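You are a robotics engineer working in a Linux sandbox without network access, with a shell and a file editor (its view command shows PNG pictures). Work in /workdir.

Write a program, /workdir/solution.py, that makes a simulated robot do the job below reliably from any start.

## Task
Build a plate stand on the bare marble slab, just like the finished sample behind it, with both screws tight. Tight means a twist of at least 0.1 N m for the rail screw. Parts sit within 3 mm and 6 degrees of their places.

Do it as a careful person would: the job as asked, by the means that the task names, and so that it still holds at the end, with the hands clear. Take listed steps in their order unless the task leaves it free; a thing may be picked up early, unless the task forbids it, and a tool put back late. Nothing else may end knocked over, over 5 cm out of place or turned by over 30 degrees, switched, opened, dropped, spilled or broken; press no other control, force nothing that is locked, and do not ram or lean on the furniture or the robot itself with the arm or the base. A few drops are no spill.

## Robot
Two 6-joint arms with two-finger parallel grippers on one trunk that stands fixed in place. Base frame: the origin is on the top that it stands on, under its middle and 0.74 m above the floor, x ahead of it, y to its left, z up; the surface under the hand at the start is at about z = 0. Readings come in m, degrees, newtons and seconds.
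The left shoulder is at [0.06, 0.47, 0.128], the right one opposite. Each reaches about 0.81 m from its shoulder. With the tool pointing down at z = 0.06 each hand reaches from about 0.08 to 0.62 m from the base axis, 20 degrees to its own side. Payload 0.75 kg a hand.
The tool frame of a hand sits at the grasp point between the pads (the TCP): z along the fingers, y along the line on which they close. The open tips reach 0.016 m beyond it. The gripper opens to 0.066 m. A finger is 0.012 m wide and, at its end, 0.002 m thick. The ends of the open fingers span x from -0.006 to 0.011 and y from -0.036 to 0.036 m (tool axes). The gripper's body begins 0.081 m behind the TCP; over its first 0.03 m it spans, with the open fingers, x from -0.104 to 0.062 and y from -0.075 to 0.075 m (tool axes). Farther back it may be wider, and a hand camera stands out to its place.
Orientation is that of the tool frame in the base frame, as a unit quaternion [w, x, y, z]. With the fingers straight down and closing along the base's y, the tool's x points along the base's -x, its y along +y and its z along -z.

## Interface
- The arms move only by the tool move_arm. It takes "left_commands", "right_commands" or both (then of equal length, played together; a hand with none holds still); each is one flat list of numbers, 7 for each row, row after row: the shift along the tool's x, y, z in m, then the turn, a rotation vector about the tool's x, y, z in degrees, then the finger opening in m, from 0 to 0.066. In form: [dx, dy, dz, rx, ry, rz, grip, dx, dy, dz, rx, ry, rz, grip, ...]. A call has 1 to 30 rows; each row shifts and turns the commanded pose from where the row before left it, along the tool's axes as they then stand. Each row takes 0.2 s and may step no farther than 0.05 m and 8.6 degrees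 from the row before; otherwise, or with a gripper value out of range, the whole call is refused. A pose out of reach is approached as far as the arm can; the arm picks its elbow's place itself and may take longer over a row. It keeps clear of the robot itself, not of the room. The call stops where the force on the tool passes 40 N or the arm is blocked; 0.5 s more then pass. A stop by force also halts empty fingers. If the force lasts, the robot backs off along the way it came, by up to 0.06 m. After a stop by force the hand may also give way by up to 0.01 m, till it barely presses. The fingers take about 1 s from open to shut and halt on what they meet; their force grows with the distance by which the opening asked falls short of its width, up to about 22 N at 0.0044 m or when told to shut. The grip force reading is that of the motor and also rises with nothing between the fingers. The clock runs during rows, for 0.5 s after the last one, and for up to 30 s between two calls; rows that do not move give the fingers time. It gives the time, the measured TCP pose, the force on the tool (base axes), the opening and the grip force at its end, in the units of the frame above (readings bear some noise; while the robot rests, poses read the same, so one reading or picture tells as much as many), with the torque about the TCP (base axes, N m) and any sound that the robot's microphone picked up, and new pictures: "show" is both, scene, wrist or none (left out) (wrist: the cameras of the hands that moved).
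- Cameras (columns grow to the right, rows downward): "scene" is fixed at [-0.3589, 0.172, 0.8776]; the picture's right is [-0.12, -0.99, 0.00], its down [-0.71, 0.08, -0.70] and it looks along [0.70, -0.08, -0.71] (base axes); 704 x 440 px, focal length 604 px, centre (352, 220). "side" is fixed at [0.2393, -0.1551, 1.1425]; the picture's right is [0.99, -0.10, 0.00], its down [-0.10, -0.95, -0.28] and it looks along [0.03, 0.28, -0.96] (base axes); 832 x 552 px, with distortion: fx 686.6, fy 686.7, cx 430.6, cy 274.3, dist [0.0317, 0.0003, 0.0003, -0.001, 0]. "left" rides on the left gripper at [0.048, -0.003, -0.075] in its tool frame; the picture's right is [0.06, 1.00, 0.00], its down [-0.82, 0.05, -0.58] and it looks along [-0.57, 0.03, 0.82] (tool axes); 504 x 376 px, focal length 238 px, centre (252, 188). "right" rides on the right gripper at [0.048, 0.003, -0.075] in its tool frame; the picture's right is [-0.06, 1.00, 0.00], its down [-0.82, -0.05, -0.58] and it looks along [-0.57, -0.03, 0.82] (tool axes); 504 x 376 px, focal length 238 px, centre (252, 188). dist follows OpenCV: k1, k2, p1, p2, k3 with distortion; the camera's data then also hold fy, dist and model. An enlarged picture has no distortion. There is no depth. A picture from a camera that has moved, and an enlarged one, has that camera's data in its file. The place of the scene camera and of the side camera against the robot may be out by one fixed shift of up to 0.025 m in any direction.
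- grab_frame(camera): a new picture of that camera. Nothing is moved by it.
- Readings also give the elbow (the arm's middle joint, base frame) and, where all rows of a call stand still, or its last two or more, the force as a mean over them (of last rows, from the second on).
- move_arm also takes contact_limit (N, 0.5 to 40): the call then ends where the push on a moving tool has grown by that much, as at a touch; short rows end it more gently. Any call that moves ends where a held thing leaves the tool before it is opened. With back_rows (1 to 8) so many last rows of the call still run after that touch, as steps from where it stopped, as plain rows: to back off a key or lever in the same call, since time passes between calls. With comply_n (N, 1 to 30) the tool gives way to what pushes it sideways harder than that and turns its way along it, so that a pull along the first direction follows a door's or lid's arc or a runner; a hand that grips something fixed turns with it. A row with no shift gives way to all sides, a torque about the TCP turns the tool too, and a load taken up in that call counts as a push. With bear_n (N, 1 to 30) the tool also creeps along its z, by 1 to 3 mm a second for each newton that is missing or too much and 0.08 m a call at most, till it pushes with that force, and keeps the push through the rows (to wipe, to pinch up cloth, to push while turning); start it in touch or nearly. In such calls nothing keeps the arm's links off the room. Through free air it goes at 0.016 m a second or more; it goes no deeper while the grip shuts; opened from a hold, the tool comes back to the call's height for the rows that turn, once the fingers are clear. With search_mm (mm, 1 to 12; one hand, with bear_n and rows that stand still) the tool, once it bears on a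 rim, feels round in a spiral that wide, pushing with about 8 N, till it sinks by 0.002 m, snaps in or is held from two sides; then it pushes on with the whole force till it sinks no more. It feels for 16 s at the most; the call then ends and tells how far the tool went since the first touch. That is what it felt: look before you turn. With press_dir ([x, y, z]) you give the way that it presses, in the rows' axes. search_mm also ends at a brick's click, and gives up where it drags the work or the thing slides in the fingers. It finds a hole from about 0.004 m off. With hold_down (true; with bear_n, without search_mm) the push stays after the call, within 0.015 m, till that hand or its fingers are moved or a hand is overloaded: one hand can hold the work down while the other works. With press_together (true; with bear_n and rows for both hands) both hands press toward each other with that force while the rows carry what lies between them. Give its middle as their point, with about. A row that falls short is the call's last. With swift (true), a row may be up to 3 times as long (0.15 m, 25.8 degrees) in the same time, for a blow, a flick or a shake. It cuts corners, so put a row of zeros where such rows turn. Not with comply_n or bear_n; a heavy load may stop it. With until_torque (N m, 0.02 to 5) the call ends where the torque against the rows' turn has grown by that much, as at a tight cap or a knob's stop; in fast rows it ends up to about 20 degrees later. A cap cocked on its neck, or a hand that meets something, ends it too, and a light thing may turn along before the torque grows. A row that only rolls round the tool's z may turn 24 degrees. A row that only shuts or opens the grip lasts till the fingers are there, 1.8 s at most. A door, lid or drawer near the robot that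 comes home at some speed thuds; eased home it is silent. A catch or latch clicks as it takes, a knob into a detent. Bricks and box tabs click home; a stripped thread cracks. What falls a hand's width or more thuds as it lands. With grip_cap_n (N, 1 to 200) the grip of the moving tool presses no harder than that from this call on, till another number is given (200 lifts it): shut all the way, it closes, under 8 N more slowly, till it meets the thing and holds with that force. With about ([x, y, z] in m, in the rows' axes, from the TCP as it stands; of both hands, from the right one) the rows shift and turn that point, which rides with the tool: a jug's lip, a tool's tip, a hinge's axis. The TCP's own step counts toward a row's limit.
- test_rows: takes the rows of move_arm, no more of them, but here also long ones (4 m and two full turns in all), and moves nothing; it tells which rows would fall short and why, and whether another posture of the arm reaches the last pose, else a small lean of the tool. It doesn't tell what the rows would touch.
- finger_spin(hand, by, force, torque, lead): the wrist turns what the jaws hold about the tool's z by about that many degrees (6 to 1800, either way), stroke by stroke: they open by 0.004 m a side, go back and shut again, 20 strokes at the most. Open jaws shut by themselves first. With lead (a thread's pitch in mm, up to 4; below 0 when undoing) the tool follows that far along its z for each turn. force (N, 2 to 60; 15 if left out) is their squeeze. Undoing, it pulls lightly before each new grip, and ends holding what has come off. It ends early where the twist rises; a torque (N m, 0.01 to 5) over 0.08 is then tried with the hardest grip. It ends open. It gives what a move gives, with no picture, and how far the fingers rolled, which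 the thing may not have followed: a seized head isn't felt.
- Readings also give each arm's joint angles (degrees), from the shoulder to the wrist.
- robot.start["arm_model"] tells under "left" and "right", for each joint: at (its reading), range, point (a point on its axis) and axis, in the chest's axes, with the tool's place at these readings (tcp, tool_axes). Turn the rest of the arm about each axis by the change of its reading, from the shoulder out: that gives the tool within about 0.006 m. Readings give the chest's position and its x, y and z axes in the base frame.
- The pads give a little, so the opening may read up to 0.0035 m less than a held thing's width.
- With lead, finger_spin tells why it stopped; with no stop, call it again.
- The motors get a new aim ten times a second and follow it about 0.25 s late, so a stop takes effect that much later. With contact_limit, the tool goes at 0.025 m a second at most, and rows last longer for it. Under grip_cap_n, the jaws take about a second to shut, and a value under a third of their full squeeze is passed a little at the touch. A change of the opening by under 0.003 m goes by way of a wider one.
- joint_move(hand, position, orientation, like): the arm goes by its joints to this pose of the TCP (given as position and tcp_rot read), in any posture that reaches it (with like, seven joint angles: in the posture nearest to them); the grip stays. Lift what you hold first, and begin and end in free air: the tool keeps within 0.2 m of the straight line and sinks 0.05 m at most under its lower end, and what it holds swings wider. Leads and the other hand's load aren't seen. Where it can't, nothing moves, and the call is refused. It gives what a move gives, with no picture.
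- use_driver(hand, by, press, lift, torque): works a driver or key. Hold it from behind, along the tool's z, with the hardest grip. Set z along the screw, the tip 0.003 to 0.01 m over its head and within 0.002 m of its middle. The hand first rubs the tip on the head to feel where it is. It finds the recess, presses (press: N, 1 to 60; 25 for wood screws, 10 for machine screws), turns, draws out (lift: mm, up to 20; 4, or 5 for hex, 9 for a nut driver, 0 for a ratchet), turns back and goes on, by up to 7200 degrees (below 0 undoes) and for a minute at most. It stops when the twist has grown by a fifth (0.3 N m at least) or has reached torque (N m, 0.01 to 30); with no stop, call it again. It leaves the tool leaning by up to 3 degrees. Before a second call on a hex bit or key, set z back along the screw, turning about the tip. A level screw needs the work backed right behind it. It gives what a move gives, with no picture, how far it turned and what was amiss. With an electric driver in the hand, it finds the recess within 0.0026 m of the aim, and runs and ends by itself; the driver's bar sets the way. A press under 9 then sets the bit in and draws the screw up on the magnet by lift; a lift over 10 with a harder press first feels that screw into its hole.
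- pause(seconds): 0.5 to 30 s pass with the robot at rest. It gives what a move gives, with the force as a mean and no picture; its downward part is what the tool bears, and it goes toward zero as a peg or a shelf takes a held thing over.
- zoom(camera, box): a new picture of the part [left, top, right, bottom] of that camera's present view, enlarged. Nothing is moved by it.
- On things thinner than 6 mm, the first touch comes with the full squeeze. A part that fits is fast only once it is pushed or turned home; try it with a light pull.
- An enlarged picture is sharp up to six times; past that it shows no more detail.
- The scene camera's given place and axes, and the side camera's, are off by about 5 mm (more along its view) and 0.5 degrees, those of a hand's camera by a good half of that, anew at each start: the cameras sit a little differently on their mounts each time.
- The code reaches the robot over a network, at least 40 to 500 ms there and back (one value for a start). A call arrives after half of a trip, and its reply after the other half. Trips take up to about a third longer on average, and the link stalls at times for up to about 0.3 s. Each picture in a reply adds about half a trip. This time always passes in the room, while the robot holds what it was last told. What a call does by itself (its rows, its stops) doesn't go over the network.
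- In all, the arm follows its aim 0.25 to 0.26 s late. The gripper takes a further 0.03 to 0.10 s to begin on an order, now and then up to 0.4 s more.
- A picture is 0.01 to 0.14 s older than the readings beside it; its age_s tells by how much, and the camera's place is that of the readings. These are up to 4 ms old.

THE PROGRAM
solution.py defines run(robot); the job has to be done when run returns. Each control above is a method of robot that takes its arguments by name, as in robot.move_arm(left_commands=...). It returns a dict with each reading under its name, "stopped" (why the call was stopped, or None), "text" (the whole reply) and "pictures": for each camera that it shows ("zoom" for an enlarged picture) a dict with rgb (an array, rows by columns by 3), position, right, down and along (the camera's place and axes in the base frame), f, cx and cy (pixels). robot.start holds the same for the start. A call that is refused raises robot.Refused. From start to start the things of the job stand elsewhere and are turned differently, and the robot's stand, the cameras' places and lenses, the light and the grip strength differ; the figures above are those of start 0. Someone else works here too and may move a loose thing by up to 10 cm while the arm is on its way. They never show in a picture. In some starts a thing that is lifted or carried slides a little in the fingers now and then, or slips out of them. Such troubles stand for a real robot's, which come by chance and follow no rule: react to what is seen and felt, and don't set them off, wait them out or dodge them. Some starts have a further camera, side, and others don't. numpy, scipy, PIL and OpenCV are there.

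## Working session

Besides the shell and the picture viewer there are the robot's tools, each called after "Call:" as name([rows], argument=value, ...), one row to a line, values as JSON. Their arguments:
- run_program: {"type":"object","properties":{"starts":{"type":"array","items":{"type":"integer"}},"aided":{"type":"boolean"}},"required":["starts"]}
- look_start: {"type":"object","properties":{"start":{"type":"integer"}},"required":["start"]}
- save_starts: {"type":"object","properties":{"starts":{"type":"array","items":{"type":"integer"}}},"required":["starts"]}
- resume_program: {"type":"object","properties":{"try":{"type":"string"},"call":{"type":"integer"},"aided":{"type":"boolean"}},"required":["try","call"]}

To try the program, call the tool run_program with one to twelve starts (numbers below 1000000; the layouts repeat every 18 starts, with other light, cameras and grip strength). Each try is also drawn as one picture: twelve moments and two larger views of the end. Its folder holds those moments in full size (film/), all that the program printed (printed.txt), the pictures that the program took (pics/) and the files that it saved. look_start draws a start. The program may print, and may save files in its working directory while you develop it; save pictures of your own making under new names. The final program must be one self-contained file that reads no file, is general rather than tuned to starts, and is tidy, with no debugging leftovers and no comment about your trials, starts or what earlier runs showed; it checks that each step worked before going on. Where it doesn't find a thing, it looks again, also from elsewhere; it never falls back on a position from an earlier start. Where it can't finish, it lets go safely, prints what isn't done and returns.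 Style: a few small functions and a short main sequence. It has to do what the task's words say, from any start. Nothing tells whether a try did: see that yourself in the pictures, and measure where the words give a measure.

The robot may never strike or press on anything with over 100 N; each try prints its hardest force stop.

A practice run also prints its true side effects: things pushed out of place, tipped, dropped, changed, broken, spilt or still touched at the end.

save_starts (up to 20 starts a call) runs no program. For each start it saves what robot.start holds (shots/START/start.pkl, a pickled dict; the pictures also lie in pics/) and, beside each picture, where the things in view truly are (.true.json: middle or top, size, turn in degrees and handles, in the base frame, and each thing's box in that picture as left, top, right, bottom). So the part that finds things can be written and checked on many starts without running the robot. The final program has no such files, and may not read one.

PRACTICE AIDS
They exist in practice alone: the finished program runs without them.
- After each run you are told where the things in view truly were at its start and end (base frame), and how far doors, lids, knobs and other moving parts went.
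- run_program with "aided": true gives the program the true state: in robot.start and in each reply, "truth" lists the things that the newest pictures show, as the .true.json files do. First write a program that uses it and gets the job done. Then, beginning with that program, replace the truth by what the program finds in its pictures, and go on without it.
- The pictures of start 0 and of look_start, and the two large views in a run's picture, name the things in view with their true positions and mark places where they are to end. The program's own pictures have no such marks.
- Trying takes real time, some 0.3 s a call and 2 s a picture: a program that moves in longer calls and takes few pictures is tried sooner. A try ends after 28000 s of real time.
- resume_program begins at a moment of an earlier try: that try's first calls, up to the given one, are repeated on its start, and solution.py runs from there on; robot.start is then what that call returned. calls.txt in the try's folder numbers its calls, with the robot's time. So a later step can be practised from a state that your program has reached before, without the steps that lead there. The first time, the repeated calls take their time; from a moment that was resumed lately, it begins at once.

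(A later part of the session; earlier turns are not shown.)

```bash
cd /workdir; cat src/c_things.py src/d_motion.py src/e_survey.py
```

```text
# ---------------------------------------------------------------- things

TABLE = SimpleNamespace(pose=np.eye(4), top=0.0)
ALL_ROUND = np.radians(np.arange(-180, 180, 15))


def cloud(low, high, step=0.005):
    """Points on the faces of a box."""
    sides = [np.linspace(a, b, int((b - a) / step) + 2) for a, b in zip(low, high)]
    points = np.stack(np.meshgrid(*sides), -1).reshape(-1, 3)
    return points[((points == low) | (points == high)).any(1)]


def solid(size, step=0.005):
    return cloud(np.multiply(size, (-0.5, -0.5, 0)), np.multiply(size, (0.5, 0.5, 1)), step)


def post(radius, height):
    rim = circle((0, 0, 0), radius, OTHER, int(radius / 0.001) + 3)[:, :3]
    return np.vstack([rim + (0, 0, z) for z in np.linspace(0, height, int(height / 0.005) + 2)])


def grip_at(point, pitch, depth=0.0):
    """A pose of the tool in a part's frame, facing its -y, that has the point between the pads."""
    return tool_pose(point, -90, pitch) @ shift(-PAD, 0, -depth)


class Thing:
    """Something to be seen and kept clear of. Its seat is its pose on its base: a thing, the arm or the table."""
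    base = seat = None
    sure, alias = 0.45, 0.0

    @property
    def pose(self):
        return self.base.pose @ self.seat

    @property
    def root(self):
        return self.base.root if isinstance(self.base, Thing) else self

    def settle(self, base, place):
        self.base, self.seat = base, inv(base.pose) @ place


class Slab(Thing):
    name, top, points = "slab", SLAB[2], solid(SLAB, 0.01)

    def edges(self, eye):
        ring = [facing(circle((0, RING_Y, z), radius, (LIGHT / 2 + COLD) * way, 32), eye, way * side)
                for radius, way in ((0.029, 1), (0.026, -1)) for z, side in ((self.top, 1), (0.025, -1))]
        inserts = [circle((x, RAIL_Y + RAIL_END, self.top), 0.0052, LIGHT + COLD / 2) for x in RAIL_X]
        return np.vstack([rectangle(SLAB, self.top, DARK), *ring, *inserts])


class Block(Thing):
    """The block that the pegs and screws stand in at first."""
    name, top, points = "block", 0.0215, cloud((-0.042, -0.13, 0), (0.042, 0.095, 0.022))
    yaws, alias, pulled = np.radians(np.arange(0, 360, 2)), 0.036, False

    def __init__(self):
        self.slots = []

    def stock(self, part, x, y):
        part.base, part.seat = self, shift(x, y, 0.006)
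        self.slots.append((part, part.seat))
        return part

    @property
    def marks(self):
        return [(*slot[:2, 3], part.length + slot[2, 3] - 0.001, part.radius, part.surround) if part.base is self
                else (*slot[:2, 3], self.top, part.shank, LIGHT) for part, slot in self.slots]

    def edges(self, eye):
        return np.vstack([moved(above(part.edges, slot, self.top), slot)(eye) if part.base is self
                          else circle((*slot[:2, 3], self.top), part.shank + 0.0007, LIGHT)
                          for part, slot in self.slots])


class Part(Thing):
    """A part of the stand. Its foot meets the rim of its place at the height entry over its home on its support."""
    spins, turns, askew, slides = ALL_ROUND, ALL_ROUND, 0, []
    foot, swings, slender, vantage, placed = (0, 0, 0), False, False, None, False
    play = np.array([0.003, 0.0003, 0.003, 0.005, 0.05, 0.005])

    def __init__(self, support, home):
        self.support, self.home = support, home

    @property
    def height(self):
        return apply(inv(self.support.pose @ self.home) @ self.pose, self.foot)[2]


class Beaker(Part):
    name, width, gap, entry, sure = "beaker", 0.0487, OPEN, 0.008, 0.2
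    points, yaws, slides = post(0.025, 0.085), [0], [shift(z=z) for z in (-0.01, -0.005, 0.005)]
    grips = [grip_at((0, 0, z), pitch) for z, pitch in ((0.05, 32), (0.05, 42), (0.06, 20))]
    marks = [(0, 0, z, 0.025, VIVID) for z in (0.085, 0.04, 0.001)]

    def edges(self, eye):
        wall = cylinder(eye, 0.0245, 0, 0.085, LIGHT / 2 + WARM, 0.0015)
        return np.vstack([wall[wall[:, 2] < 0.083], facing(circle((0, 0, 0.085), 0.025, DARK, 40), eye),
                          facing(circle((0, 0, 0.085), 0.025, OTHER, 40), eye, -1),
                          circle((0, 0, 0.085), 0.0218, LIGHT, 40)])


class Rail(Part):
    name, width, gap, entry, top, alias = "rail", 0.0216, 0.033, 0.014, RAIL[2], 0.038
    points, foot, swings, vantage = solid(RAIL), (0, -RAIL_END, 0), True, tool_pose((0, 0.085, 0.125), -90, 5)
    spins, turns, yaws = (0, np.pi), (0,), np.radians(np.arange(0, 180, 2))
    slides = [shift(y=y) for y in (-0.038, -0.006, 0.006, 0.038)]
    grips = [grip_at((0, y, 0.021 + abs(pitch) / 15000), pitch)
             for y in (0, 0.02, -0.02, 0.04, -0.04) for pitch in (12, 0, 25, -12, 40)]
    holes = [(y, 0.00515) for y in PEG_HOLES] + [(y, 0.0033) for y in (-RAIL_END, RAIL_END)]
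    marks = [(0, y, RAIL[2], radius, LIGHT) for y, radius in holes]

    def edges(self, eye):
        return np.vstack([rectangle(RAIL, self.top, COLD + DARK / 2),
                          *(circle((0, y, self.top), radius, LIGHT) for y, radius in self.holes)])


class Screw(Part):
    name, width, gap, entry = "screw", 0.0098, 0.022, 0.022
    length, radius, shank, surround, travel, tight = 0.032, 0.0055, 0.003, VIVID, 0.006, False
    points, turns, vantage = post(0.0055, 0.032), (0,), tool_pose((0, 0, 0.062), -90)
    slender, play = True, np.array([0.0007, 0.0004, 0.0007, 0.03, 0.05, 0.005])
    grips = [grip_at((0, 0, 0.03), pitch, 0.012) for pitch in (0, 15, -15, 30)]

    def edges(self, eye):
        shank = cylinder(eye, 0.0031, 0, 0.028, VIVID + WARM, 0.0008, 0.001)
        shank = shank[shank[:, 2] < 0.028 - self.radius * (eye[2] - 0.028) / norm(eye[:2])]
        head = cylinder(eye, self.radius, 0.028, self.length, VIVID, 0.0008, 0.001)
        return shank if isinstance(self.base, Arm) else np.vstack([shank, head])


class Peg(Part):
    name, width, gap, entry = "peg", 0.0086, 0.024, 0.015
    radius, shank, surround = 0.005, 0.005, DARK
    slender, play = True, np.array([0.0007, 0.0003, 0.0007, 0.005, 0.05, 0.005])

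    def __init__(self, support, home, length):
        super().__init__(support, home)
        self.length, self.points = length, post(self.radius, length)
        self.grips = [grip_at((0, 0, length - 0.015), pitch) for pitch in (25, 12, 0, 35, -15)]

    def edges(self, eye):
        return cylinder(eye, self.radius, 0, self.length, OTHER, 0.002)


class Driver(Part):
    """The screwdriver. Its frame lies on the table under the place where it is gripped; axis is that of its tip."""
    name, width, gap, sure, hold, depth = "screwdriver", 0.0325, 0.055, 0.4, 0.16, 0.007
    profile = np.array([(0, 1), (4, 2.5), (99, 2.5), (99.6, 7.1), (101.6, 9.9), (106.6, 13.1), (112.6, 13.5),
                        (123, 12.2), (135, 14.1), (150, 16.2), (195.7, 16.4), (200.7, 14.6), (204, 9.8),
                        (205.5, 0)]).T / 1000
    axis = shift(0, -hold, 0.005) @ turn(0, 0.061 - np.pi / 2)
    centre = shift(y=-0.05)
    points = apply(axis, np.vstack([post(0.003, 0.1), post(0.0155, 0.105) + (0, 0, 0.1)]))
    spins, askew, yaws = np.radians(np.arange(-30, 31, 5)), 1000, np.radians(np.arange(0, 360, 4))
    grips = [grip_at((0, 0, 0.015), pitch, 0.007) for pitch in (44, 35)]
    marks = [(0, 0.031, 0.017, 0.016, DARK - VIVID / 2), (0, -0.051, 0.015, 0.013, DARK - VIVID / 2),
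             (0, -0.016, 0.017, 0.016, LIGHT + VIVID)]

    @property
    def tip(self):
        return apply(self.seat, self.axis[:3, 3])

    @property
    def middle(self):
        return apply(self.seat @ self.axis, (0, 0, self.hold))

    @property
    def slid(self):
        """How far it has slid out of the fingers."""
        return norm(self.tip - (0, 0, self.depth)) - self.hold

    def point_at(self, tip):
        """Notes that it has turned in the fingers, so that its tip is here."""
        old, new = (way / norm(way) for way in (self.tip - self.middle, tip - self.middle))
        turned = from_vector([*tip, *np.cross(old, new) / np.sinc(np.arccos(min(old @ new, 1)) / np.pi)])
        self.seat = turned @ pose(-self.tip) @ self.seat

    def outline(self, eye):
        yellow = DARK + COLD
        bands = [lathed(eye, self.profile, *band) for band in (
            (0, 0.013, LIGHT, 0.001), (0.016, 0.098, VIVID), (0.1, 0.127, yellow, 0.001), (0.13, 0.187, VIVID),
            (0.19, 0.2055, yellow, 0.001))]
        for z, way, outside in ((0.0145, -1, DARK), (0.128, 1, yellow), (0.1887, -1, yellow)):
            ring = facing(circle((0, 0, z), np.interp(z, *self.profile), outside, 32), eye)
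            bands.append(edge(ring[:, :3], ring[:, 3:6], (0, 0, way), outside))
        return unhidden(np.vstack(bands), eye, self.profile)

    def edges(self, eye):
        return moved(self.outline, self.axis)(eye)


# ---------------------------------------------------------------- moving among the things

FINGER_SECTIONS = np.array([(-0.081, -0.03, 0.025, 0.043), (-0.04, -0.015, 0.02, 0.026), (-0.02, -0.008, 0.014, 0.016),
                            (0, -0.006, 0.011, 0.007), (TIP, -0.006, 0.011, 0.003)])
HAND_BODY = np.vstack([cloud((x0, -y, z0), (x1, y, z1), 0.012) for x0, x1, y, z0, z1 in (
    (-0.035, 0.025, 0.076, -0.11, -0.075), (0.02, 0.066, 0.016, -0.098, -0.066), (-0.105, 0, 0.028, -0.15, -0.081),
    (-0.035, 0.035, 0.04, -0.2, -0.11))])
ROBOT_BODY = np.vstack([post(0.05, 0.06), post(0.022, 0.17), post(0.1, 0.02) + SHOULDER * (1, 1, 0),
                        post(0.06, 0.1) + SHOULDER * (1, 1, 0)])
BEHIND_SLAB = np.vstack([cloud((x, -0.1, 0), (0.4, y, z), 0.01) for x, y, z in (
    (0.243, 0.22, 0.02), (0.265, 0.22, 0.04), (0.272, 0.22, 0.09), (0.29, 0.22, 0.13))]
    + [cloud((0.255, 0.22, 0), (0.4, 0.38, 0.06), 0.01)])
HIGH, LOW, NEAR_BY = 0.135, 0.065, 0.05


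def hand_points(opening):
    levels = np.linspace(-0.081, TIP, 17)
    sections = zip(*(np.interp(levels, FINGER_SECTIONS[:, 0], column) for column in FINGER_SECTIONS.T))
    finger = np.array([(x, opening / 2 + y, z) for z, x0, x1, thick in sections
                       for x in np.linspace(x0, x1, 5) for y in np.linspace(0, thick, 3)])
    return np.vstack([finger, finger * (1, -1, 1), HAND_BODY])


def clearance(room, body, tools):
    """The least distance between a body that rides on the tool and the room, up to 2 cm."""
    points = np.vstack([apply(tool, body) for tool in tools])
    gap = room.query(points[points[:, 2] < 0.15], distance_upper_bound=0.02)[0].min(initial=0.02)
    return gap if points[:, 2].min() > 0 else 0.0


def reachable(tool):
    q = inverse(tool)
    return q is not None and q[2] > np.radians(34)


def within_reach(tool):
    """A pose, drawn toward the shoulder or away from it as far as is needed to reach it."""
    way = (SHOULDER - tool[:3, 3]) * [1, 1, 0]
    for part in sorted(np.arange(-0.6, 0.6, 0.01), key=abs):
        if reachable(pose(part * way) @ tool):
            return pose(part * way) @ tool
    raise Trouble("a pose is out of reach")


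def strain(room, body, tool, others):
    """How awkward a pose is to work at, with the other poses that go with it; infinite if it can't be done."""
    tools = [tool, *others]
    if not all(map(reachable, tools)):
        return np.inf
    q, gap = np.array([inverse(each) for each in tools]), clearance(room, body, tools)
    if gap < 0.0025 or abs(q - q[0]).max() > 1.2:
        return np.inf
    margin = np.minimum(q - JOINT_LOW, JOINT_HIGH - q).min()
    return (q[0, 3] / 0.8) ** 2 + (q[0, 5] / 2) ** 2 + 0.1 / (margin + 0.02) + (0.012 / gap) ** 2


def raised(tool, body, level):
    lack = level - apply(tool, body)[:, 2].min()
    return within_reach(shift(z=lack) @ tool) if lack > 0 else tool


def backed_off(tool, level):
    """A pose, drawn back along the fingers till their tips are at a level, and no less than NEAR_BY."""
    return tool @ shift(z=min(-NEAR_BY, TIP + (level - tool[2, 3]) / tool[2, 2]))


class Bench:
    """The things on the table, and the arm among them."""

    def __init__(self, arm):
        self.arm, self.slab, self.block = arm, Slab(), Block()
        self.beaker = Beaker(self.slab, shift(0, RING_Y, SLAB[2]))
        self.rails = [Rail(self.slab, shift(x, RAIL_Y, SLAB[2])) for x in RAIL_X[::-1]]
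        self.driver, self.screws, self.pegs = Driver(None, None), [], []
        for rail, length, x in zip(self.rails, (0.105, 0.065), (0.024, -0.024)):
            self.screws.append(self.block.stock(Screw(rail, shift(0, RAIL_END, -0.002)), x, -0.112))
            self.pegs += [self.block.stock(Peg(rail, shift(0, y, 0.005), length), x, 0.036 * (2 - k))
                          for k, y in enumerate(PEG_HOLES)]
        self.parts = [self.beaker, *self.rails, *self.screws, *self.pegs]

    @property
    def held(self):
        return next((part for part in (*self.parts, self.driver) if part.base is self.arm), None)

    def room(self, without=None):
        things = [thing for thing in (self.slab, self.block, self.driver, *self.parts)
                  if thing is not without and thing.root.base is TABLE]
        behind = [apply(self.slab.pose, BEHIND_SLAB)] if self.slab.base else []
        return cKDTree(np.vstack([ROBOT_BODY, *behind, *(apply(thing.pose, thing.points) for thing in things)]))

    def travel(self, tool, lowest=0.0):
        """Goes up, across and down to a pose, no higher than is needed to pass over everything."""
        arm, part, room = self.arm, self.held, self.room()
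        body = (np.vstack([hand_points(part.width), apply(part.seat, part.points)]) if part
                else hand_points(max(arm.grip, arm.opening)))
        ways = []
        for level in np.arange(lowest, 0.19, 0.012):
            ends = [raised(end, body, level) for end in (arm.pose, tool)]
            path = [raised(step, body, level) for step in arm.sweep(*ends)]
            ways.append((min(clearance(room, body, path), 0.011), -level, path))
            if ways[-1][0] > 0.01:
                break
        path = max(ways, key=lambda way: way[:2])[2]
        for leg in (straight(arm.pose, path[0]), path, straight(path[-1], tool)):
            if norm(to_vector(inv(arm.pose) @ leg[-1]) / np.repeat([0.003, 0.02], 3)) > 1:
                arm.follow(leg)


# ---------------------------------------------------------------- calibrating on the slab, and finding the parts

LOOSE = np.repeat([0.03, 0.1], 3)
FLAT = np.array([0.006, 0.006, 0.001, 0.005, 0.005, 0.05])
NEAR = np.array([0.002, 0.002, 0.001, 0.005, 0.005, 0.015])
SLAB_VIEWS = ((-90, 0, 0), (-75, 25, 0), (-60, 5, 22), (-50, 10, -25), (0, 0, 0), (20, 0, -20),
              (-125, 15, 10), (-165, 0, 15))
OVERVIEWS = [[tool_pose((x, y, 0.27), yaw) for y in ys] for x, yaw, ys in (
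    (0.31, -90, (0.1, 0.25, 0.4, 0.55)), (0.22, -60, (0.15, 0.25, 0.35)), (0.42, -100, (0.2, 0.35, 0.5, 0.65)))]
BEHIND_VIEWS = [[tool_pose((x, y, z), yaw, 10) for y in (0.18, 0.06)] for x, z, yaw in (
    (0.15, 0.17, -90), (0.08, 0.2, -50))]


def spot_slab(view):
    """Places where a view shows a pale, unwarm oblong of the slab's size."""
    area, cell, yaws = (-0.1, -0.45, 0.75, 0.45), 0.005, np.radians(np.arange(-40, 41, 4))
    drawn, valid = plan(view, 0.3 * np.log(view.bright + 0.01) - abs(view.vivid), SLAB[2], area, cell)
    scores = []
    for yaw in yaws:
        x, y = kernel_grid(0.2, cell, yaw)
        beyond = np.maximum(abs(x) - SLAB[0] / 2, abs(y) - SLAB[1] / 2)
        inside, cover = patch_mean(drawn, valid, beyond < 0)
        outside, _ = patch_mean(drawn, valid, (beyond > 0) & (beyond < 0.025))
        scores.append((inside - outside) * np.clip(cover / 0.7, 0, 1))
    return [place for _, place in peaks(scores, yaws, area, cell, 2, 0.12)]


def find_slab(bench):
    for place, yaw in (((0.3, 0.17, 0.26), -90), ((0.24, 0.14, 0.26), -60), ((0.36, 0.2, 0.26), -110)):
        bench.travel(tool_pose(place, yaw), HIGH)
        view = bench.arm.look()
        fits = [Fit(view, bench.slab.edges, guess, LOOSE, (16, 16, 10, 6, 4, 2, 2)) for guess in spot_slab(view)]
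        fits = [fit for fit in fits if fit.share > 0.6 and fit.count > 100]
        if fits:
            return min(fits, key=lambda fit: fit.pose[0, 3])
    raise Trouble("the slab was not found")


def calibrate(arm, fits, nominal):
    """Finds the joint offsets, camera mount and lean of the stand that bring all sightings of the slab to agree."""
    spread = np.r_[[0.01] * 2, [0.06] * 3, [0.003] * 3, [0.005] * 3, 0.004, 0.01, 0.01, 1, 1, 1]
    floor = np.diag(np.repeat([1.5e-4, 5e-4], 3) ** 2)
    weights = [np.linalg.cholesky(inv(fit.doubt + floor)).T for fit in fits]

    def errors(x):
        arm.offsets, arm.mount = np.r_[0, x[:5]], nominal @ from_vector(x[5:11])
        arm.stand = pose(SHOULDER) @ from_vector([0, 0, *x[11:14], 0]) @ pose(-SHOULDER)
        back = inv(on_table(*x[14:]))
        return np.concatenate([w @ to_vector(back @ fit.pose) for w, fit in zip(weights, fits)] + [x / spread])

    start = np.r_[np.zeros(14), fits[-1].pose[:2, 3], heading(fits[-1].pose)]
    result = least_squares(errors, start, x_scale=np.minimum(spread, 0.03), max_nfev=6)
    result = least_squares(errors, result.x, x_scale=np.minimum(spread, 0.03), loss="cauchy", f_scale=2, max_nfev=6)
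    misfit = np.sqrt(np.mean(errors(result.x) ** 2))
    return on_table(*result.x[14:]), misfit


def study_slab(bench):
    """Looks at the bare slab from many sides and calibrates the arm on it."""
    arm, nominal = bench.arm, bench.arm.mount
    for _ in range(3):
        fits = [find_slab(bench)]
        slab, misfit = calibrate(arm, fits, nominal)
        for yaw, pitch, roll in SLAB_VIEWS:
            away = shift(0.08 * abs(np.sin(np.radians(yaw))), 0, -0.19)
            bench.travel(within_reach(slab @ tool_pose((0, 0.02, 0.02), yaw, pitch, roll) @ away), HIGH)
            fit = Fit(arm.look(), bench.slab.edges, slab, LOOSE, (16, 10, 6, 4, 2, 2))
            if fit.share > 0.6:
                fits.append(fit)
                slab, misfit = calibrate(arm, fits, nominal)
        if len(fits) >= len(SLAB_VIEWS) - 1 and misfit < 1.5:
            return bench.slab.settle(TABLE, slab)
    raise Trouble("the views of the slab do not agree")


def levelled(place):
    return on_table(*place[:2, 3], heading(place))


def refit(bench, thing, spread=NEAR, shifts=(0,)):
    """Takes a picture, and corrects from it the place of a thing, with all that it stands on."""
    root, view = thing.root, bench.arm.look()
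    others = [part for part in (*bench.parts, bench.driver)
              if part is not thing and part.root.base and (part.root is not thing or thing is bench.slab)]
    clear = view.without(apply(part.pose, part.points) for part in others)
    guess = levelled(root.seat) @ inv(root.seat) @ thing.pose
    fits = [Fit(clear, thing.edges, guess @ shift(0, y), spread) for y in shifts]
    fit = fits[best_of(fits)]
    if fit.share > 0.3 and fit.count > 25:
        root.seat = fit.pose @ inv(thing.pose) @ root.seat
    elif fit.share <= 0.3 and fit.visible > 40:
        root.base = None
        raise Trouble(f"the {thing.name} is not where it was")
    return view


def is_free(bench, place, thing):
    """Whether a place is neither the sample's nor that of another thing of the same kind."""
    x, y, _ = apply(inv(bench.slab.pose), place[:3, 3])
    twins = [part for part in bench.parts if part.name == thing.name and part.root.base is TABLE]
    return not (x > 0.24 and y < 0.22) and all(abs(apply(inv(twin.pose), place[:3, 3])[:2] / (0.02, 0.2)).max() > 1
                                               for twin in twins)


def survey(bench, things):
    """Finds things on the table, looking from one row of places and then from others."""
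    behind = [[bench.slab.pose @ tool for tool in tools] for tools in BEHIND_VIEWS]
    for tools in behind + OVERVIEWS if bench.driver in things else OVERVIEWS + behind:
        views = []
        for tool in tools:
            bench.arm.grip = OPEN
            bench.travel(within_reach(tool), HIGH)
            views.append(bench.arm.look())
        for thing in (thing for thing in things if not thing.base):
            for score, guess in spot(views, thing.marks, thing.yaws, 8):
                fit = max((Fit(view, thing.edges, guess, FLAT, (4, 3, 2, 2)) for view in views), key=lambda f: f.count)
                if score > thing.sure and fit.share > 0.4 and is_free(bench, guess, thing):
                    thing.settle(TABLE, levelled(fit.pose))
                    break
        if all(thing.base for thing in things):
            return
    raise Trouble("not found: " + ", ".join(thing.name for thing in things if not thing.base))
```

```bash
cd /workdir; cat src/f_parts.py
```

```text
# ---------------------------------------------------------------- taking a part

IN_HOLE = np.array([0.0008, 0.0008, 0.002, 0.04, 0.04, 0.02])


def sight(part, view, spread=IN_HOLE):
    """Corrects a part's seat on its base from a view."""
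    fit = Fit(view, above(part.edges, part.seat, part.base.top), part.pose, spread, (8, 6, 4, 2, 2))
    if fit.share < 0.35:
        raise Trouble(f"the {part.name} is not seen on the {part.base.name}")
    part.settle(part.base, fit.pose)


def locate(bench, part):
    """Corrects the place of a part that is to be taken from a new picture."""
    view = refit(bench, part.root, FLAT, part.root.alias * np.array([0, 1, -1]))
    if part.root is not part and part.name != "screw":
        sight(part, view)


def approach(tool):
    """The poses of the hand that go with a grip: before it, at it and after the lift."""
    return [tool @ shift(z=-NEAR_BY), tool @ shift(z=-NEAR_BY / 2), tool, shift(z=0.03) @ tool]


def placing(bench, part, grip, room):
    """The least awkward way to hold a part at its home with a grip: (strain, turn about its axis)."""
    body, options = hand_points(part.gap), []
    for angle in part.turns:
        tool = part.support.pose @ part.home @ turn(2, angle) @ grip
        others = [tool @ shift(z=-NEAR_BY), shift(z=part.entry + 0.03) @ tool]
        options.append((strain(room, body, tool, others), angle))
    return min(options)


def choose_grip(bench, part):
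    """The turn about its axis and the grip that make both taking and placing a part least awkward."""
    room, body, options = bench.room(without=part), hand_points(part.gap), []
    for rank, grip in enumerate(part.grips):
        later = (placing(bench, part, grip, room)[0] if part.support else 0) + 0.15 * rank
        for spin in part.spins if later < np.inf else ():
            tool = part.pose @ turn(2, spin) @ grip
            options.append((later + part.askew * spin**2 + strain(room, body, tool, approach(tool)), spin, grip))
    for cost, spin, grip in sorted(options, key=lambda option: option[0]):
        if cost < np.inf and bench.arm.can_reach(approach(part.pose @ turn(2, spin) @ grip)):
            return spin, grip
    if part.base is bench.block and not bench.block.pulled:
        pull_block(bench)
        return choose_grip(bench, part)
    raise Trouble("the hand can't get at the " + part.name)


def grasp(bench, part):
    """Closes the fingers on a part, after looking at it from afar and from near by; gives its turn in the grip."""
    arm = bench.arm
    if not part.root.base:
        survey(bench, [part.root])
    spin, grip = choose_grip(bench, part)

    def tool():
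        return part.pose @ turn(2, spin) @ grip

    arm.grip = OPEN
    bench.travel(within_reach(backed_off(tool(), HIGH)), HIGH - 0.02)
    locate(bench, part)
    if norm(arm.pose[:3, 3] - tool()[:3, 3]) > NEAR_BY + 0.025:
        arm.grip = min(OPEN, part.gap + 0.015)
        arm.move(tool() @ shift(z=-NEAR_BY))
        locate(bench, part)
    arm.fingers(part.gap)
    arm.move(tool() @ shift(z=-0.02), 0.6)
    arm.move(tool(), 0.3)
    if norm(arm.miss(tool(), (0, 0, 0))) > 0.0045:
        raise Trouble("the fingers met something beside the " + part.name)
    arm.fingers(0)
    if abs(arm.opening - part.width) > 0.002 + 0.03 * part.width:
        raise Trouble("the fingers missed the " + part.name)
    if part.home is None:
        part.home = levelled(part.pose)
    part.origin, part.grip, part.taken_at = (part.base, part.seat), grip, arm.pose
    part.base, part.seat = arm, pose((inv(arm.pose) @ tool())[:3, 3] * (1, 0, 1)) @ inv(grip)
    return spin


def fetch(bench, part):
    """Takes up a part; gives its turn in the grip."""
    arm, spin = bench.arm, grasp(bench, part)
    arm.move(shift(z=0.025) @ arm.pose, 0.25, free=False)
    if arm.opening < part.width / 2:
        raise Trouble(f"the {part.name} slipped out")
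    return spin


def let_go(arm, part):
    arm.fingers(part.gap)
    arm.move(arm.pose @ shift(z=-0.02), 0.4, free=False)
    arm.grip = min(OPEN, part.gap + 0.015)
    arm.move(arm.pose @ shift(z=0.02 - NEAR_BY))


def pull_block(bench):
    """Makes room for the hand: draws the block, by its last peg, a little away from the shoulder."""
    arm, block, peg = bench.arm, bench.block, bench.pegs[-1]
    block.pulled = True
    grasp(bench, peg)
    way = (block.pose[:3, 3] - SHOULDER) * (1, 1, 0)
    arm.move(pose(0.038 * way / norm(way)) @ arm.pose, 0.2, free=False)
    block.base, (peg.base, peg.seat) = None, peg.origin
    let_go(arm, peg)
    survey(bench, [block])


# ---------------------------------------------------------------- putting it in its place

def inspect(part, view):
    """Finds how a part sits in the fingers, in which it may have swung or slid; tells whether it was seen."""
    seats = [shift(PAD) @ turn(1, angle) @ shift(-PAD) @ part.seat @ slide
             for slide in [np.eye(4), *part.slides] for angle in (0, 0.07, -0.07, 0.15, -0.15)]
    model = above(part.edges, inv(part.support.pose) @ part.pose, part.support.top)
    fits = [Fit(view, moved(model, seat), view.arm.pose, part.play) for seat in seats]
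    best = best_of(fits)
    if fits[best].share > 0.28:
        part.settle(view.arm, fits[best].pose @ seats[best])
    return fits[best].share > 0.28


def lower(arm, part, target):
    """Lowers a part step by step till it is home or meets something; tells whether it has gone in."""
    arm.hover(target(part.entry + 0.005), apply(part.seat, part.foot))
    for step, height in enumerate(np.linspace(part.entry - 0.005, -0.001, int(part.entry / 0.006) + 1)):
        arm.move(target(height), 0.2, free=False)
        if part.swings and step == 0:
            inspect(part, arm.look())
        if part.height > height + 0.0028:
            break
    return part.height < part.entry - 0.005


def spiral(count, step):
    """The count-th of some sideways shifts that lie ever farther round the middle."""
    return turn(2, 2.4 * count) @ shift(step * np.sqrt(max(count - 1, 0))) @ turn(2, -2.4 * count)


def view_home(bench, part):
    """Looks at the home of a part, from its vantage if it has one, and corrects the place of its support."""
    if part.vantage is not None:
        bench.travel(within_reach(part.support.pose @ part.home @ part.vantage), LOW if bench.held else 0.0)
    return refit(bench, part.support)


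def insert(bench, part):
    """Brings the held part into its place, trying a little farther round each time that it lands on the rim."""
    arm, nudge = bench.arm, np.eye(4)
    angle = placing(bench, part, inv(part.seat), bench.room())[1]

    def target(height):
        return part.support.pose @ part.home @ shift(z=height) @ nudge @ turn(2, angle) @ inv(part.seat)

    if part.swings:
        view_home(bench, part)
    bench.travel(target(part.entry + 0.022), LOW)
    for count in range(16):
        view, nudge = refit(bench, part.support), spiral(count, 0.0004)
        if not inspect(part, arm.zoom(view, part.pose[:3, 3]) if part.name == "screw" else view):
            raise Trouble(f"the {part.name} is not seen in the fingers")
        if lower(arm, part, target):
            return
        if part.slender and abs(part.height - part.entry) > 0.002:
            part.seat = part.seat @ shift(z=part.entry - part.height)
        arm.move(shift(z=0.015) @ arm.pose, 0.4)
    raise Trouble(f"the {part.name} does not go into its place")


def check(bench, part):
    """Looks whether a part is home."""
    if part.vantage is not None:
        bench.arm.grip = OPEN
    sight(part, view_home(bench, part), np.maximum(IN_HOLE, 0.002))
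    if norm((part.seat - part.home)[:3, 3]) > 0.003:
        raise Trouble(f"the {part.name} is not home")


def mount(bench, part):
    """Takes a part to its place."""
    if part is not bench.held:
        fetch(bench, part)
    insert(bench, part)
    part.base, part.seat = part.support, part.home
    let_go(bench.arm, part)
    check(bench, part)
    part.placed = True
```

```bash
cd /workdir; cat src/g_driver.py src/h_job.py; cat tmp/dev.py tmp/e18.py tmp/build.sh
```

```text
# ---------------------------------------------------------------- running the screws down by hand

STROKE = (135, -135)  # the wrist's roll in degrees at the start and at the end of a stroke
HEAD, BESIDE = 0.004, -0.015  # the height of a screw's head, and where the rail is touched beside it
FINGERTIPS, LOOSE_GRIP = np.array([0, 0, TIP]), 0.018


def over(screw, tip, height, roll=STROKE[0], aside=0.0):
    """The pose with a tip at a height over the rail at a screw, and the wrist rolled so many degrees."""
    point = apply(screw.support.pose, (0, RAIL_END + aside, RAIL[2] + height))
    ahead = np.degrees(np.arctan2(*(point - SHOULDER)[1::-1]))
    return tool_pose(point, ahead + roll) @ pose(-tip)


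def roll_to(arm, screw, tip, height, roll, push=0.0):
    tools = [over(screw, tip, height, angle) for angle in np.linspace(arm.roll, roll, 30)]
    arm.follow(tools, 3, free=False, push=push, swift=True)


def touch(arm, screw, tip, start, aside=0.0):
    """Lowers a tip from a height till it bears on something; gives its height there."""
    for height in np.arange(start, -0.025, -0.003):
        tool = over(screw, tip, height, aside=aside)
        arm.move(tool, 0.2, free=False)
        short = arm.miss(tool, tip)[2]
        if short > 0.002:
            return height + short
    raise Trouble("the hand meets nothing at the screw")


def feel_rail(bench, screw, tip):
    """Touches the rail beside a screw with a tip; gives how much farther the tip stands out than was thought."""
    bench.travel(over(screw, tip, 0.025, aside=BESIDE), LOW if bench.held else 0.0)
    refit(bench, screw.support)
    longer = touch(bench.arm, screw, tip, 0.006, BESIDE)
    bench.arm.move(over(screw, tip, longer + 0.018, aside=BESIDE), 0.5, free=False)
    return longer


def twirl(arm, screw, tip, height):
    """One stroke of the fingers. They turn the screw above its thread, and so draw the rail into line."""
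    roll_to(arm, screw, tip, height + 0.003, STROKE[0])
    arm.move(over(screw, tip, height), 0.2, free=False)
    arm.fingers(0)
    screw.support.seat = screw.support.home
    roll_to(arm, screw, tip, height, STROKE[1], push=4)
    arm.fingers(LOOSE_GRIP)


def run_down(bench, screw):
    """Turns a screw in with the fingers, till they feel that its head is nearly down on the rail."""
    arm = bench.arm
    for _ in range(4):
        check(bench, screw.support)
        arm.grip = 0
        tip = FINGERTIPS + (0, 0, feel_rail(bench, screw, FINGERTIPS))
        arm.move(over(screw, tip, 0.017))
        head = touch(arm, screw, tip, 0.009)
        arm.move(over(screw, tip, head + 0.008), 0.5, free=False)
        arm.fingers(LOOSE_GRIP)
        if abs(head - HEAD) < 0.0015:
            screw.home = screw.seat = screw.home @ shift(z=-screw.travel)
            return
        for height in np.arange(head - 0.006, -0.002, -0.00075)[:8]:
            twirl(arm, screw, tip, max(height, -0.001))
        arm.move(over(screw, tip, 0.02, arm.roll), 0.5, free=False)
    raise Trouble("a screw does not go down")


# ---------------------------------------------------------------- the screwdriver

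PRESS, TWIST = 10.0, 0.3  # its push in N, and the twist in N m that it gives a screw


def easiest(bench, options):
    """Of some lists of poses for the hand with the screwdriver, each with a cost, the one that is least trouble."""
    room, body = bench.room(), hand_points(bench.driver.gap)
    cost, tools = min(((cost + strain(room, body, tools[-1], tools), tools) for cost, tools in options),
                      key=lambda option: option[0])
    if cost == np.inf:
        raise Trouble("there is no room to lay the screwdriver down")
    return tools


def resting_place(bench):
    """The pose of the hand that lays the screwdriver as near to where it lay as can be reached with ease."""
    driver, options = bench.driver, []
    grip = inv(driver.centre) @ shift(y=driver.slid) @ driver.grip
    for x, y, angle in product((0, -0.012, -0.024), (0, 0.012, 0.024), range(-20, 21, 4)):
        tool = shift(x, y) @ driver.home @ driver.centre @ turn(2, np.radians(angle)) @ grip
        cost = 10 * ((np.hypot(x, y) / 0.05) ** 2 + (angle / 30) ** 2)
        options.append((cost, [*approach(tool), shift(0.004, -0.004) @ tool, tool]))
    return easiest(bench, options)[-1]


def lay_down(bench, rest):
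    arm, driver = bench.arm, bench.driver
    arm.move(shift(z=0.004) @ rest, 0.4, free=False)
    arm.move(rest, 0.2, free=False)
    driver.base = None
    let_go(arm, driver)


def take_driver(bench):
    """Takes up the screwdriver. If it can't be gripped straight where it lies, it is first laid more handily."""
    for _ in range(3):
        if abs(fetch(bench, bench.driver)) < np.radians(6):
            return
        lay_down(bench, resting_place(bench))
    raise Trouble("the hand can't get a straight grip on the screwdriver")


def swing_upright(bench):
    """Swings the screwdriver in the fingers till it points along them, with its tip set against a rail."""
    arm, driver = bench.arm, bench.driver
    middle, (x, _, z) = driver.middle, driver.tip - driver.middle
    start, end = np.arctan2(-x, z), middle[0] / driver.hold

    def tool(lean, back=0.0):
        length, level = (np.interp(lean, (start - 0.25, start), ends)
                         for ends in ((driver.hold, np.hypot(x, z)), (0.027, 0.02)))
        place = (RAIL_X[1] - RAIL[0] / 2 - 0.0025 - back - length * np.sin(lean), 0.05, level + length * np.cos(lean))
        return bench.slab.pose @ tool_pose(place, 0) @ pose(-middle)

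    bench.travel(tool(start, 0.025), LOW)
    arm.move(tool(start), 0.3, free=False)
    arm.follow([tool(lean) for lean in np.linspace(start, end - 0.015, 12)], 0.3, free=False)
    driver.point_at(np.array([0, 0, middle[2] + driver.hold]))
    arm.move(shift(z=0.025) @ tool(end, 0.015), 0.3, free=False)


def tip_scores(drawn, cell):
    """How much each place of a map looks like the end of a dark bar that points along x."""
    x, y = kernel_grid(0.01, cell, 0)
    x += 0.0025
    beyond = np.hypot(np.maximum(x, 0), y) - 0.0027
    inside, outside, steps = beyond < -0.0004, abs(beyond - 0.00125) < 0.00075, []
    for side in ((x < 0) & (y < 0), (x < 0) & (y > 0), x > 0.7 * abs(y)):
        light, dark = outside & side, inside & side
        steps.append(correlate(drawn, light / light.sum() - dark / dark.sum()))
    return np.pad((np.min(steps, 0) + np.mean(steps, 0))[45:-45, 45:-45], 45)


def find_tip(bench):
    """Finds the tip in the hand: it shows at the same place against two stretches of table in front of the slab."""
    arm, driver, area, cell, maps = bench.arm, bench.driver, (-0.033, -0.033, 0.033, 0.033), 0.00025, []
    for place in (0.0, 0.08, 0.04, -0.02):
        bench.travel(bench.slab.pose @ tool_pose((-0.125, place, 0.05 + driver.tip[2]), -45), LOW)
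        view = arm.zoom(arm.look(), apply(arm.pose, driver.tip))
        drawn, _ = plan(view, np.log(view.bright + 0.01) - 2 * view.vivid, driver.tip[2], area, cell, arm.pose)
        maps.append(tip_scores(drawn, cell))
        (score, tip), (rival, _) = peaks([np.min(maps[-2:], 0)], [0], area, cell, 2, 0.008)
        if len(maps) > 1 and score > max(0.6, 1.3 * rival):
            return driver.point_at(np.r_[tip[:2, 3], driver.tip[2]])
    raise Trouble("the tip of the screwdriver is not seen")


def gauge(bench, screw):
    """Measures where the tip is in the hand: along the line of sight by touch, and across it by eye."""
    driver = bench.driver
    find_tip(bench)
    longer, sight_line = feel_rail(bench, screw, driver.tip), driver.tip - bench.arm.mount[:3, 3]
    driver.point_at(driver.tip + longer * sight_line / sight_line[2])
    if abs(driver.slid) > 0.02:
        raise Trouble("the screwdriver has slid far in the fingers")
    find_tip(bench)


def turn_home(arm, screw, tip, height):
    """One stroke of the screwdriver, in small steps; tells whether the wrist came to bear the full twist."""
    twists = [0.0]
    for roll in np.arange(*STROKE, -5):
        arm.follow([over(screw, tip, height, roll)], free=False, push=PRESS)
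        twists.append(arm.reply["left_wrist_torque"][2])
        if min(twists[-2:]) > TWIST:
            return True
    return False


def drive(bench, screw):
    """Turns a screw with the screwdriver till it is tight, measuring the tip anew for each stroke."""
    arm = bench.arm
    for count in range(10):
        gauge(bench, screw)
        tip = apply(spiral(count, 0.0005), bench.driver.tip)
        bench.travel(over(screw, tip, HEAD + 0.015), LOW)
        refit(bench, screw.support)
        arm.hover(over(screw, tip, HEAD + 0.003), tip)
        height = touch(arm, screw, tip, HEAD - 0.004)
        screw.tight = height > 0.0005 and turn_home(arm, screw, tip, height)
        arm.move(over(screw, tip, 0.015, arm.roll), 0.4, free=False)
        if screw.tight:
            return
    raise Trouble("a screw does not come tight")


def put_back(bench):
    """Swings the screwdriver back, by lowering it about its tip, and lays it down."""
    driver, rest = bench.driver, resting_place(bench)
    lying, length, slope = (rest @ inv(driver.grip))[:3, :3], driver.hold + driver.slid, np.arcsin(driver.axis[2, 2])
    arc = [pose(lying @ [0, np.cos(angle) - np.cos(slope), np.sin(angle) - np.sin(slope)] * length) @ rest
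           for angle in np.linspace(np.arcsin(-driver.grip[2, 2]) + 0.05, slope + 0.015, 12)]
    arc = easiest(bench, [(100 * y, [shift(y=y) @ tool for tool in arc]) for y in np.arange(0, 0.15, 0.01)])
    bench.travel(arc[0], LOW)
    bench.arm.follow(arc, 0.3, free=False)
    lay_down(bench, rest)


def tighten(bench):
    """Tightens the screws with the screwdriver, and puts it back."""
    driver = bench.driver
    if bench.held:
        put_back(bench)
    take_driver(bench)
    swing_upright(bench)
    for screw in bench.screws:
        if not screw.tight:
            drive(bench, screw)
    put_back(bench)
    survey(bench, [driver])
    off = to_vector(inv(driver.home @ driver.centre) @ driver.pose @ driver.centre)
    if norm(off[:3]) > 0.047 or norm(off[3:]) > np.radians(28):
        raise Trouble("the screwdriver is not back in its place")


# ---------------------------------------------------------------- the job

PARKED = tool_pose((0.31, 0.4, 0.27), -90)


def back_off(bench):
    """Gets the hand into free air after something went wrong. A part that slipped out is sought where it was."""
    arm, part = bench.arm, bench.held
    with suppress(Trouble):
        arm.fingers(arm.grip)
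    if part and arm.opening < part.width / 2:
        part.base, part.seat = part.origin
    if not bench.held:
        arm.fingers(min(OPEN, max(arm.opening + 0.012, LOOSE_GRIP)))
    arm.move(within_reach(shift(z=0.03) @ arm.pose), 0.4, free=False)
    arm.anchor()


def attempt(step, bench, *parts):
    """Does a step, and goes back over it if it did not work."""
    for count in range(6):
        try:
            if count:
                back_off(bench)
            if not bench.slab.base:
                bench.slab.settle(TABLE, levelled(find_slab(bench).pose))
            return step(bench, *parts)
        except (Trouble, bench.arm.robot.Refused) as trouble:
            print("That did not work:", trouble)
    raise Trouble("giving up")


def set_aside(bench):
    """Puts what the hand holds back where it was taken, and draws the hand clear."""
    back_off(bench)
    part = bench.held
    if part is bench.driver:
        put_back(bench)
    elif part:
        bench.travel(shift(z=0.025) @ part.taken_at, LOW)
        bench.arm.move(part.taken_at, 0.2, free=False)
        part.base, part.seat = part.origin
        let_go(bench.arm, part)
    bench.travel(PARKED, HIGH)


def build(bench):
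    park_right_arm(bench.arm.robot)
    study_slab(bench)
    survey(bench, [bench.beaker, *bench.rails, bench.block])
    for part in (bench.beaker, *bench.rails):
        attempt(mount, bench, part)
    for screw in bench.screws:
        attempt(mount, bench, screw)
        attempt(run_down, bench, screw)
    attempt(tighten, bench)
    for peg in bench.pegs:
        attempt(mount, bench, peg)
    bench.travel(PARKED, HIGH)


def run(robot):
    bench = Bench(Arm(robot))
    try:
        build(bench)
    except (Trouble, robot.Refused) as trouble:
        undone = [f"placing a {part.name}" for part in bench.parts if not part.placed]
        undone += ["tightening a screw" for screw in bench.screws if not screw.tight]
        print(f"Stopped ({trouble}). Not done:", ", ".join(undone))
        with suppress(Trouble, robot.Refused):
            set_aside(bench)


# ======== development tracing
import pickle, time, traceback
np.set_printoptions(suppress=True, linewidth=220, precision=1)
DEV = SimpleNamespace(calls=0, log=[], fits=[], states={}, trace=open('trace.txt', 'w'), truth=[], bench=None, stats=[], tag='', taps=0, first=0, stack=[])
def T(*a): print(DEV.calls, *a, file=DEV.trace, flush=True)
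def mm(v): return (np.array(v) * 1000).round(1)
def vec(M): e = to_vector(M); return np.r_[e[:3] * 1000, np.degrees(e[3:])].round(1)
class Spy:
    def __init__(s, robot):
        s.r = robot; s.start = robot.start; s.Refused = robot.Refused; DEV.truth = robot.start.get('truth', [])
    def __getattr__(s, name):
        def call(**k):
            try: r = getattr(s.r, name)(**k)
            except Exception as e:
                T('REFUSED', name, e); raise
            DEV.calls += 1
            if r.get('truth'): DEV.truth = r['truth']
            DEV.log.append((name, k, {a: b for a, b in r.items() if a != 'pictures'}))
            extra = [l for l in r['text'].split('\n') if not l.startswith(('clock', 'left_', 'right_', 'chest', 'left joints allow', 'every row'))]
            if extra: T('   !', name, ' / '.join(extra)[:260], 'F', r.get('left_ft_force'))
            return r
        return call
def nearest(part):
    c = [t for t in DEV.truth if part.name in t['name'].split()[-1]]
    if not c or not DEV.bench.slab.base or part.root.base is None: return ''
    p = apply(DEV.W, part.pose[:3, 3]); t = min(c, key=lambda t: norm(np.array(t['centre'][:2]) - p[:2]))
    return 'true %s z%s tilt %s yaw %s' % (mm(t['centre'][:2]), mm(t['foot_top_z']), t['tilt'], t['yaw'])
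def save_state(b):
    things = [b.slab, b.block, *b.parts, b.driver]; a = b.arm
    code = lambda base: None if base is None else 'T' if base is TABLE else 'A' if base is a else things.index(base)
    DEV.states[DEV.calls] = dict(arm={k: np.array(getattr(a, k)).tolist() for k in ('offsets', 'mount', 'stand', 'trim', 'aim', 'grip')}, W=DEV.W.tolist(),
                                 things=[(code(t.base), None if t.seat is None else t.seat.tolist(), {k: (v.tolist() if isinstance(v, np.ndarray) else v) for k, v in vars(t).items() if k in ('placed', 'tight', 'home', 'grip', 'pulled', 'taken_at')}) for t in things])
def wrap(name, before=None, after=None, owner=None):
    f = getattr(owner, name) if owner else globals()[name]
    def g(*a, **k):
        if before: before(*a, **k)
        DEV.stack.append(name)
        try: r = f(*a, **k)
        except Trouble as e:
            if not hasattr(e, 'told'): e.told = 1; T('TROUBLE in', name, ':', e); DEV.stats.append('!%d' % DEV.calls)
            raise
        finally: DEV.stack.pop()
        if after: after(r, *a, **k)
        return r
    setattr(owner, name, g) if owner else globals().__setitem__(name, g)
def fit_done(r, fit, view, model, guess, *a, **k):
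    DEV.fits.append(dict(call=view.call, where='/'.join(DEV.stack[-2:]), edges=np.float32(model(inv(fit.placed)[:3, 3])), clear=np.packbits(view.clear) if 'refit' in DEV.stack[-1:] else None, placed=fit.placed, count=fit.count, share=fit.share, guess=inv(view.camera) @ guess))
    DEV.last = fit
def view_made(r, view, arm, picture): view.call = DEV.calls; DEV.log[-1][2]['view'] = dict(camera=view.camera, f=view.f, centre=view.centre, mount=arm.mount, opening=arm.opening, q=arm.q)
def slab_known(r, b):
    DEV.bench = b; a = b.arm; DEV.W = np.eye(4); T('calibrated', np.degrees(a.offsets), vec(b.slab.pose), 'misfit %.2f n %d' % DEV.misfit)
def surveyed(r, b, things):
    T('survey', *['%s %s' % (t.name, vec(t.pose)[[0, 1, 5]]) for t in things])
    c = [t for t in DEV.truth if t['name'] == 'rail screw']
    if len(things) > 1 and c: DEV.W = shift(*(0.35, 0) if np.mean([t['centre'][0] for t in c]) > 0.15 else (0.25, 0.05 * (c[0]['centre'][1] > 0.14))) @ inv(b.slab.pose)
def mounting(b, part): DEV.bench = b; save_state(b); DEV.taps = 0; T('=== mount', part.name, b.parts.index(part))
def moved_arm(r, arm, tool, *a, **k):
    p = DEV.bench and DEV.bench.held
    if p and 'lower' in DEV.stack[-2:]:
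        H = inv(p.support.pose @ p.home); T('     to' if DEV.stack[-1] == 'lower' else '     hv', mm(apply(H @ tool @ p.seat, p.foot) - p.foot), 'at', mm(apply(H @ p.pose, p.foot) - p.foot), 'F', arm.reply['left_ft_force'], 'op', mm(arm.opening))
def lowered(r, arm, part, target): DEV.taps += 1; T('   lower', r, mm(part.height))
def refitted(r, b, thing, *a):
    f = DEV.best[0]
    T('   refit', thing.name, '#%d' % DEV.best[1], f['count'], '%.2f' % f['share'], vec(inv(f['guess']) @ f['placed']))
def inspecting(part, view): DEV.seat = part.seat
def inspected(r, part, view):
    f = DEV.best[0]
    T('   in hand', r, '#%d' % DEV.best[1], f['count'], '%.2f' % f['share'], vec(inv(DEV.seat) @ part.seat), mm(part.seat[:3, 3]), nearest(part))
def sighted(r, part, view, *a): T('   sight', part.name, DEV.last.count, '%.2f' % DEV.last.share, vec(inv(part.home) @ part.seat if part.base is part.support else part.seat), nearest(part))
def chosen(r, b, part): T('   grip', [k for k, G in enumerate(part.grips) if G is r[1]], 'spin %.0f' % np.degrees(r[0]), 'q', np.degrees(inverse(part.pose @ turn(2, r[0]) @ r[1])))
wrap('__init__', after=fit_done, owner=Fit); wrap('__init__', after=view_made, owner=View)
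wrap('calibrate', after=lambda r, arm, fits, n: setattr(DEV, 'misfit', (r[1], len(fits))))
wrap('study_slab', after=slab_known); wrap('survey', after=surveyed)
wrap('mount', mounting, lambda r, b, p: DEV.stats.append(p.name[0] + str(DEV.taps)))
wrap('lower', after=lowered); wrap('refit', after=refitted); wrap('inspect', inspecting, inspected); wrap('sight', after=sighted); wrap('move', after=moved_arm, owner=Arm); wrap('check')
wrap('choose_grip', after=chosen)
wrap('locate')
wrap('fetch', after=lambda r, b, p: T('   holding op', mm(b.arm.opening), b.arm.reply['left_gripper_force']))
def tipped(r, b): T('   tip', mm(b.driver.tip), nearest(b.driver))
def followed(r, arm, tools, *a, **k):
    if k.get('push', 0) > 5 or (len(a) > 2 and a[2] > 5): T('     push tip', mm(arm.miss(tools[-1], DEV.bench.driver.tip)), 'z', mm(apply(arm.pose, DEV.bench.driver.tip)[2]), 'q5 %.0f' % np.degrees(arm.q[5]), 'Mz', arm.reply['left_wrist_torque'][2], 'op', mm(arm.opening))
    if k.get('push') == 4: T('     twirled', mm(arm.miss(tools[-1], FINGERTIPS)), 'q5 %.0f' % np.degrees(arm.q[5]), 'Mz', arm.reply['left_wrist_torque'][2], 'Fz', arm.reply['left_ft_force'][2], 'op', mm(arm.opening))
def step_of(name):
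    def before(b, *a): DEV.bench = b; save_state(b); T('===', name)
    return before
def peaked(r, *a):
    if DEV.stack[-1:] == ['find_tip']: T('   tip scores', ['%.2f' % s for s, p in r])
wrap('touch', after=lambda r, arm, s, tip, h, aside=0: T('   touch', mm(r), 'aside', mm(aside), 'miss', mm(arm.miss(over(s, tip, r, aside=aside), tip)), nearest(s))); wrap('turn_home', after=lambda *a: DEV.stats.append('+')); wrap('twirl', after=lambda *a: setattr(DEV, 'taps', DEV.taps + 1)); wrap('resting_place', after=lambda r, b: T('   rest', vec(inv(b.driver.home @ b.driver.centre) @ r @ inv(b.driver.grip) @ b.driver.centre), 'slid', mm(b.driver.slid))); wrap('gauge', after=lambda r, b, s: T('   gauged', mm(b.driver.tip))); wrap('peaks', after=peaked); wrap('find_tip', after=tipped); wrap('follow', after=followed, owner=Arm)
wrap('run_down', lambda b, s: (step_of('run_down')(b), setattr(DEV, 'taps', 0)), lambda r, b, s: DEV.stats.append('w%d' % DEV.taps))
for name in ('take_driver', 'swing_upright', 'put_back', 'pull_block'): wrap(name, step_of(name))
wrap('drive', step_of('drive'), lambda r, b, s: DEV.stats.append('T'))
wrap('hover', owner=Arm); wrap('best_of', after=lambda r, fits: setattr(DEV, 'best', (DEV.fits[r - len(fits)], r))); wrap('insert'); wrap('back_off')
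real_run = run
def resumed(robot):
    global ST; ST = STS[min(STS, key=lambda c: abs(c - robot.start['clock']))]
    arm = Arm.__new__(Arm); arm.robot, arm.anchored = robot, True
    for k, v in ST['arm'].items(): setattr(arm, k, np.array(v) if k != 'grip' else v)
    arm.take(robot.start); b = Bench(arm); things = [b.slab, b.block, *b.parts, b.driver]; DEV.W = np.array(ST['W']); DEV.bench = b
    for t, (base, seat, placed) in zip(things, ST['things']):
        t.base = None if base is None else TABLE if base == 'T' else arm if base == 'A' else things[base]
        t.seat = None if seat is None else np.array(seat); [setattr(t, k, np.array(v) if isinstance(v, list) else v) for k, v in (placed if isinstance(placed, dict) else {'placed': placed}).items()]
    return b
def run(robot):
    t0 = time.time(); robot = Spy(robot)
    try: experiment(robot) if 'experiment' in globals() else real_run(robot)
    except Exception: T(traceback.format_exc()); print(traceback.format_exc()[-150:])
    print(' '.join(DEV.stats), '| %d calls %.0f s' % (DEV.calls, time.time() - t0))
    pickle.dump(dict(log=DEV.log, fits=DEV.fits, states=DEV.states), open('log.pkl', 'wb'))
def experiment(robot):
    real_run(robot); b = DEV.bench
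    if not b or not all(p.placed for p in b.parts): return
    for place, yaw in (((0.3, 0.17, 0.26), -90), ((0.24, 0.14, 0.26), -60), ((0.36, 0.2, 0.26), -110)):
        b.travel(tool_pose(place, yaw), HIGH); view = b.arm.look()
        fits = [Fit(view, b.slab.edges, guess, LOOSE, (16, 16, 10, 6, 4, 2, 2)) for guess in spot_slab(view)]
        T('SLAB', *['%d %.2f %s' % (f.count, f.share, vec(inv(b.slab.pose) @ f.pose)) for f in fits])
#!/bin/bash
cd /workdir; cat src/[a-y]_*.py "$@" > solution.py; python3 -m py_compile solution.py
```

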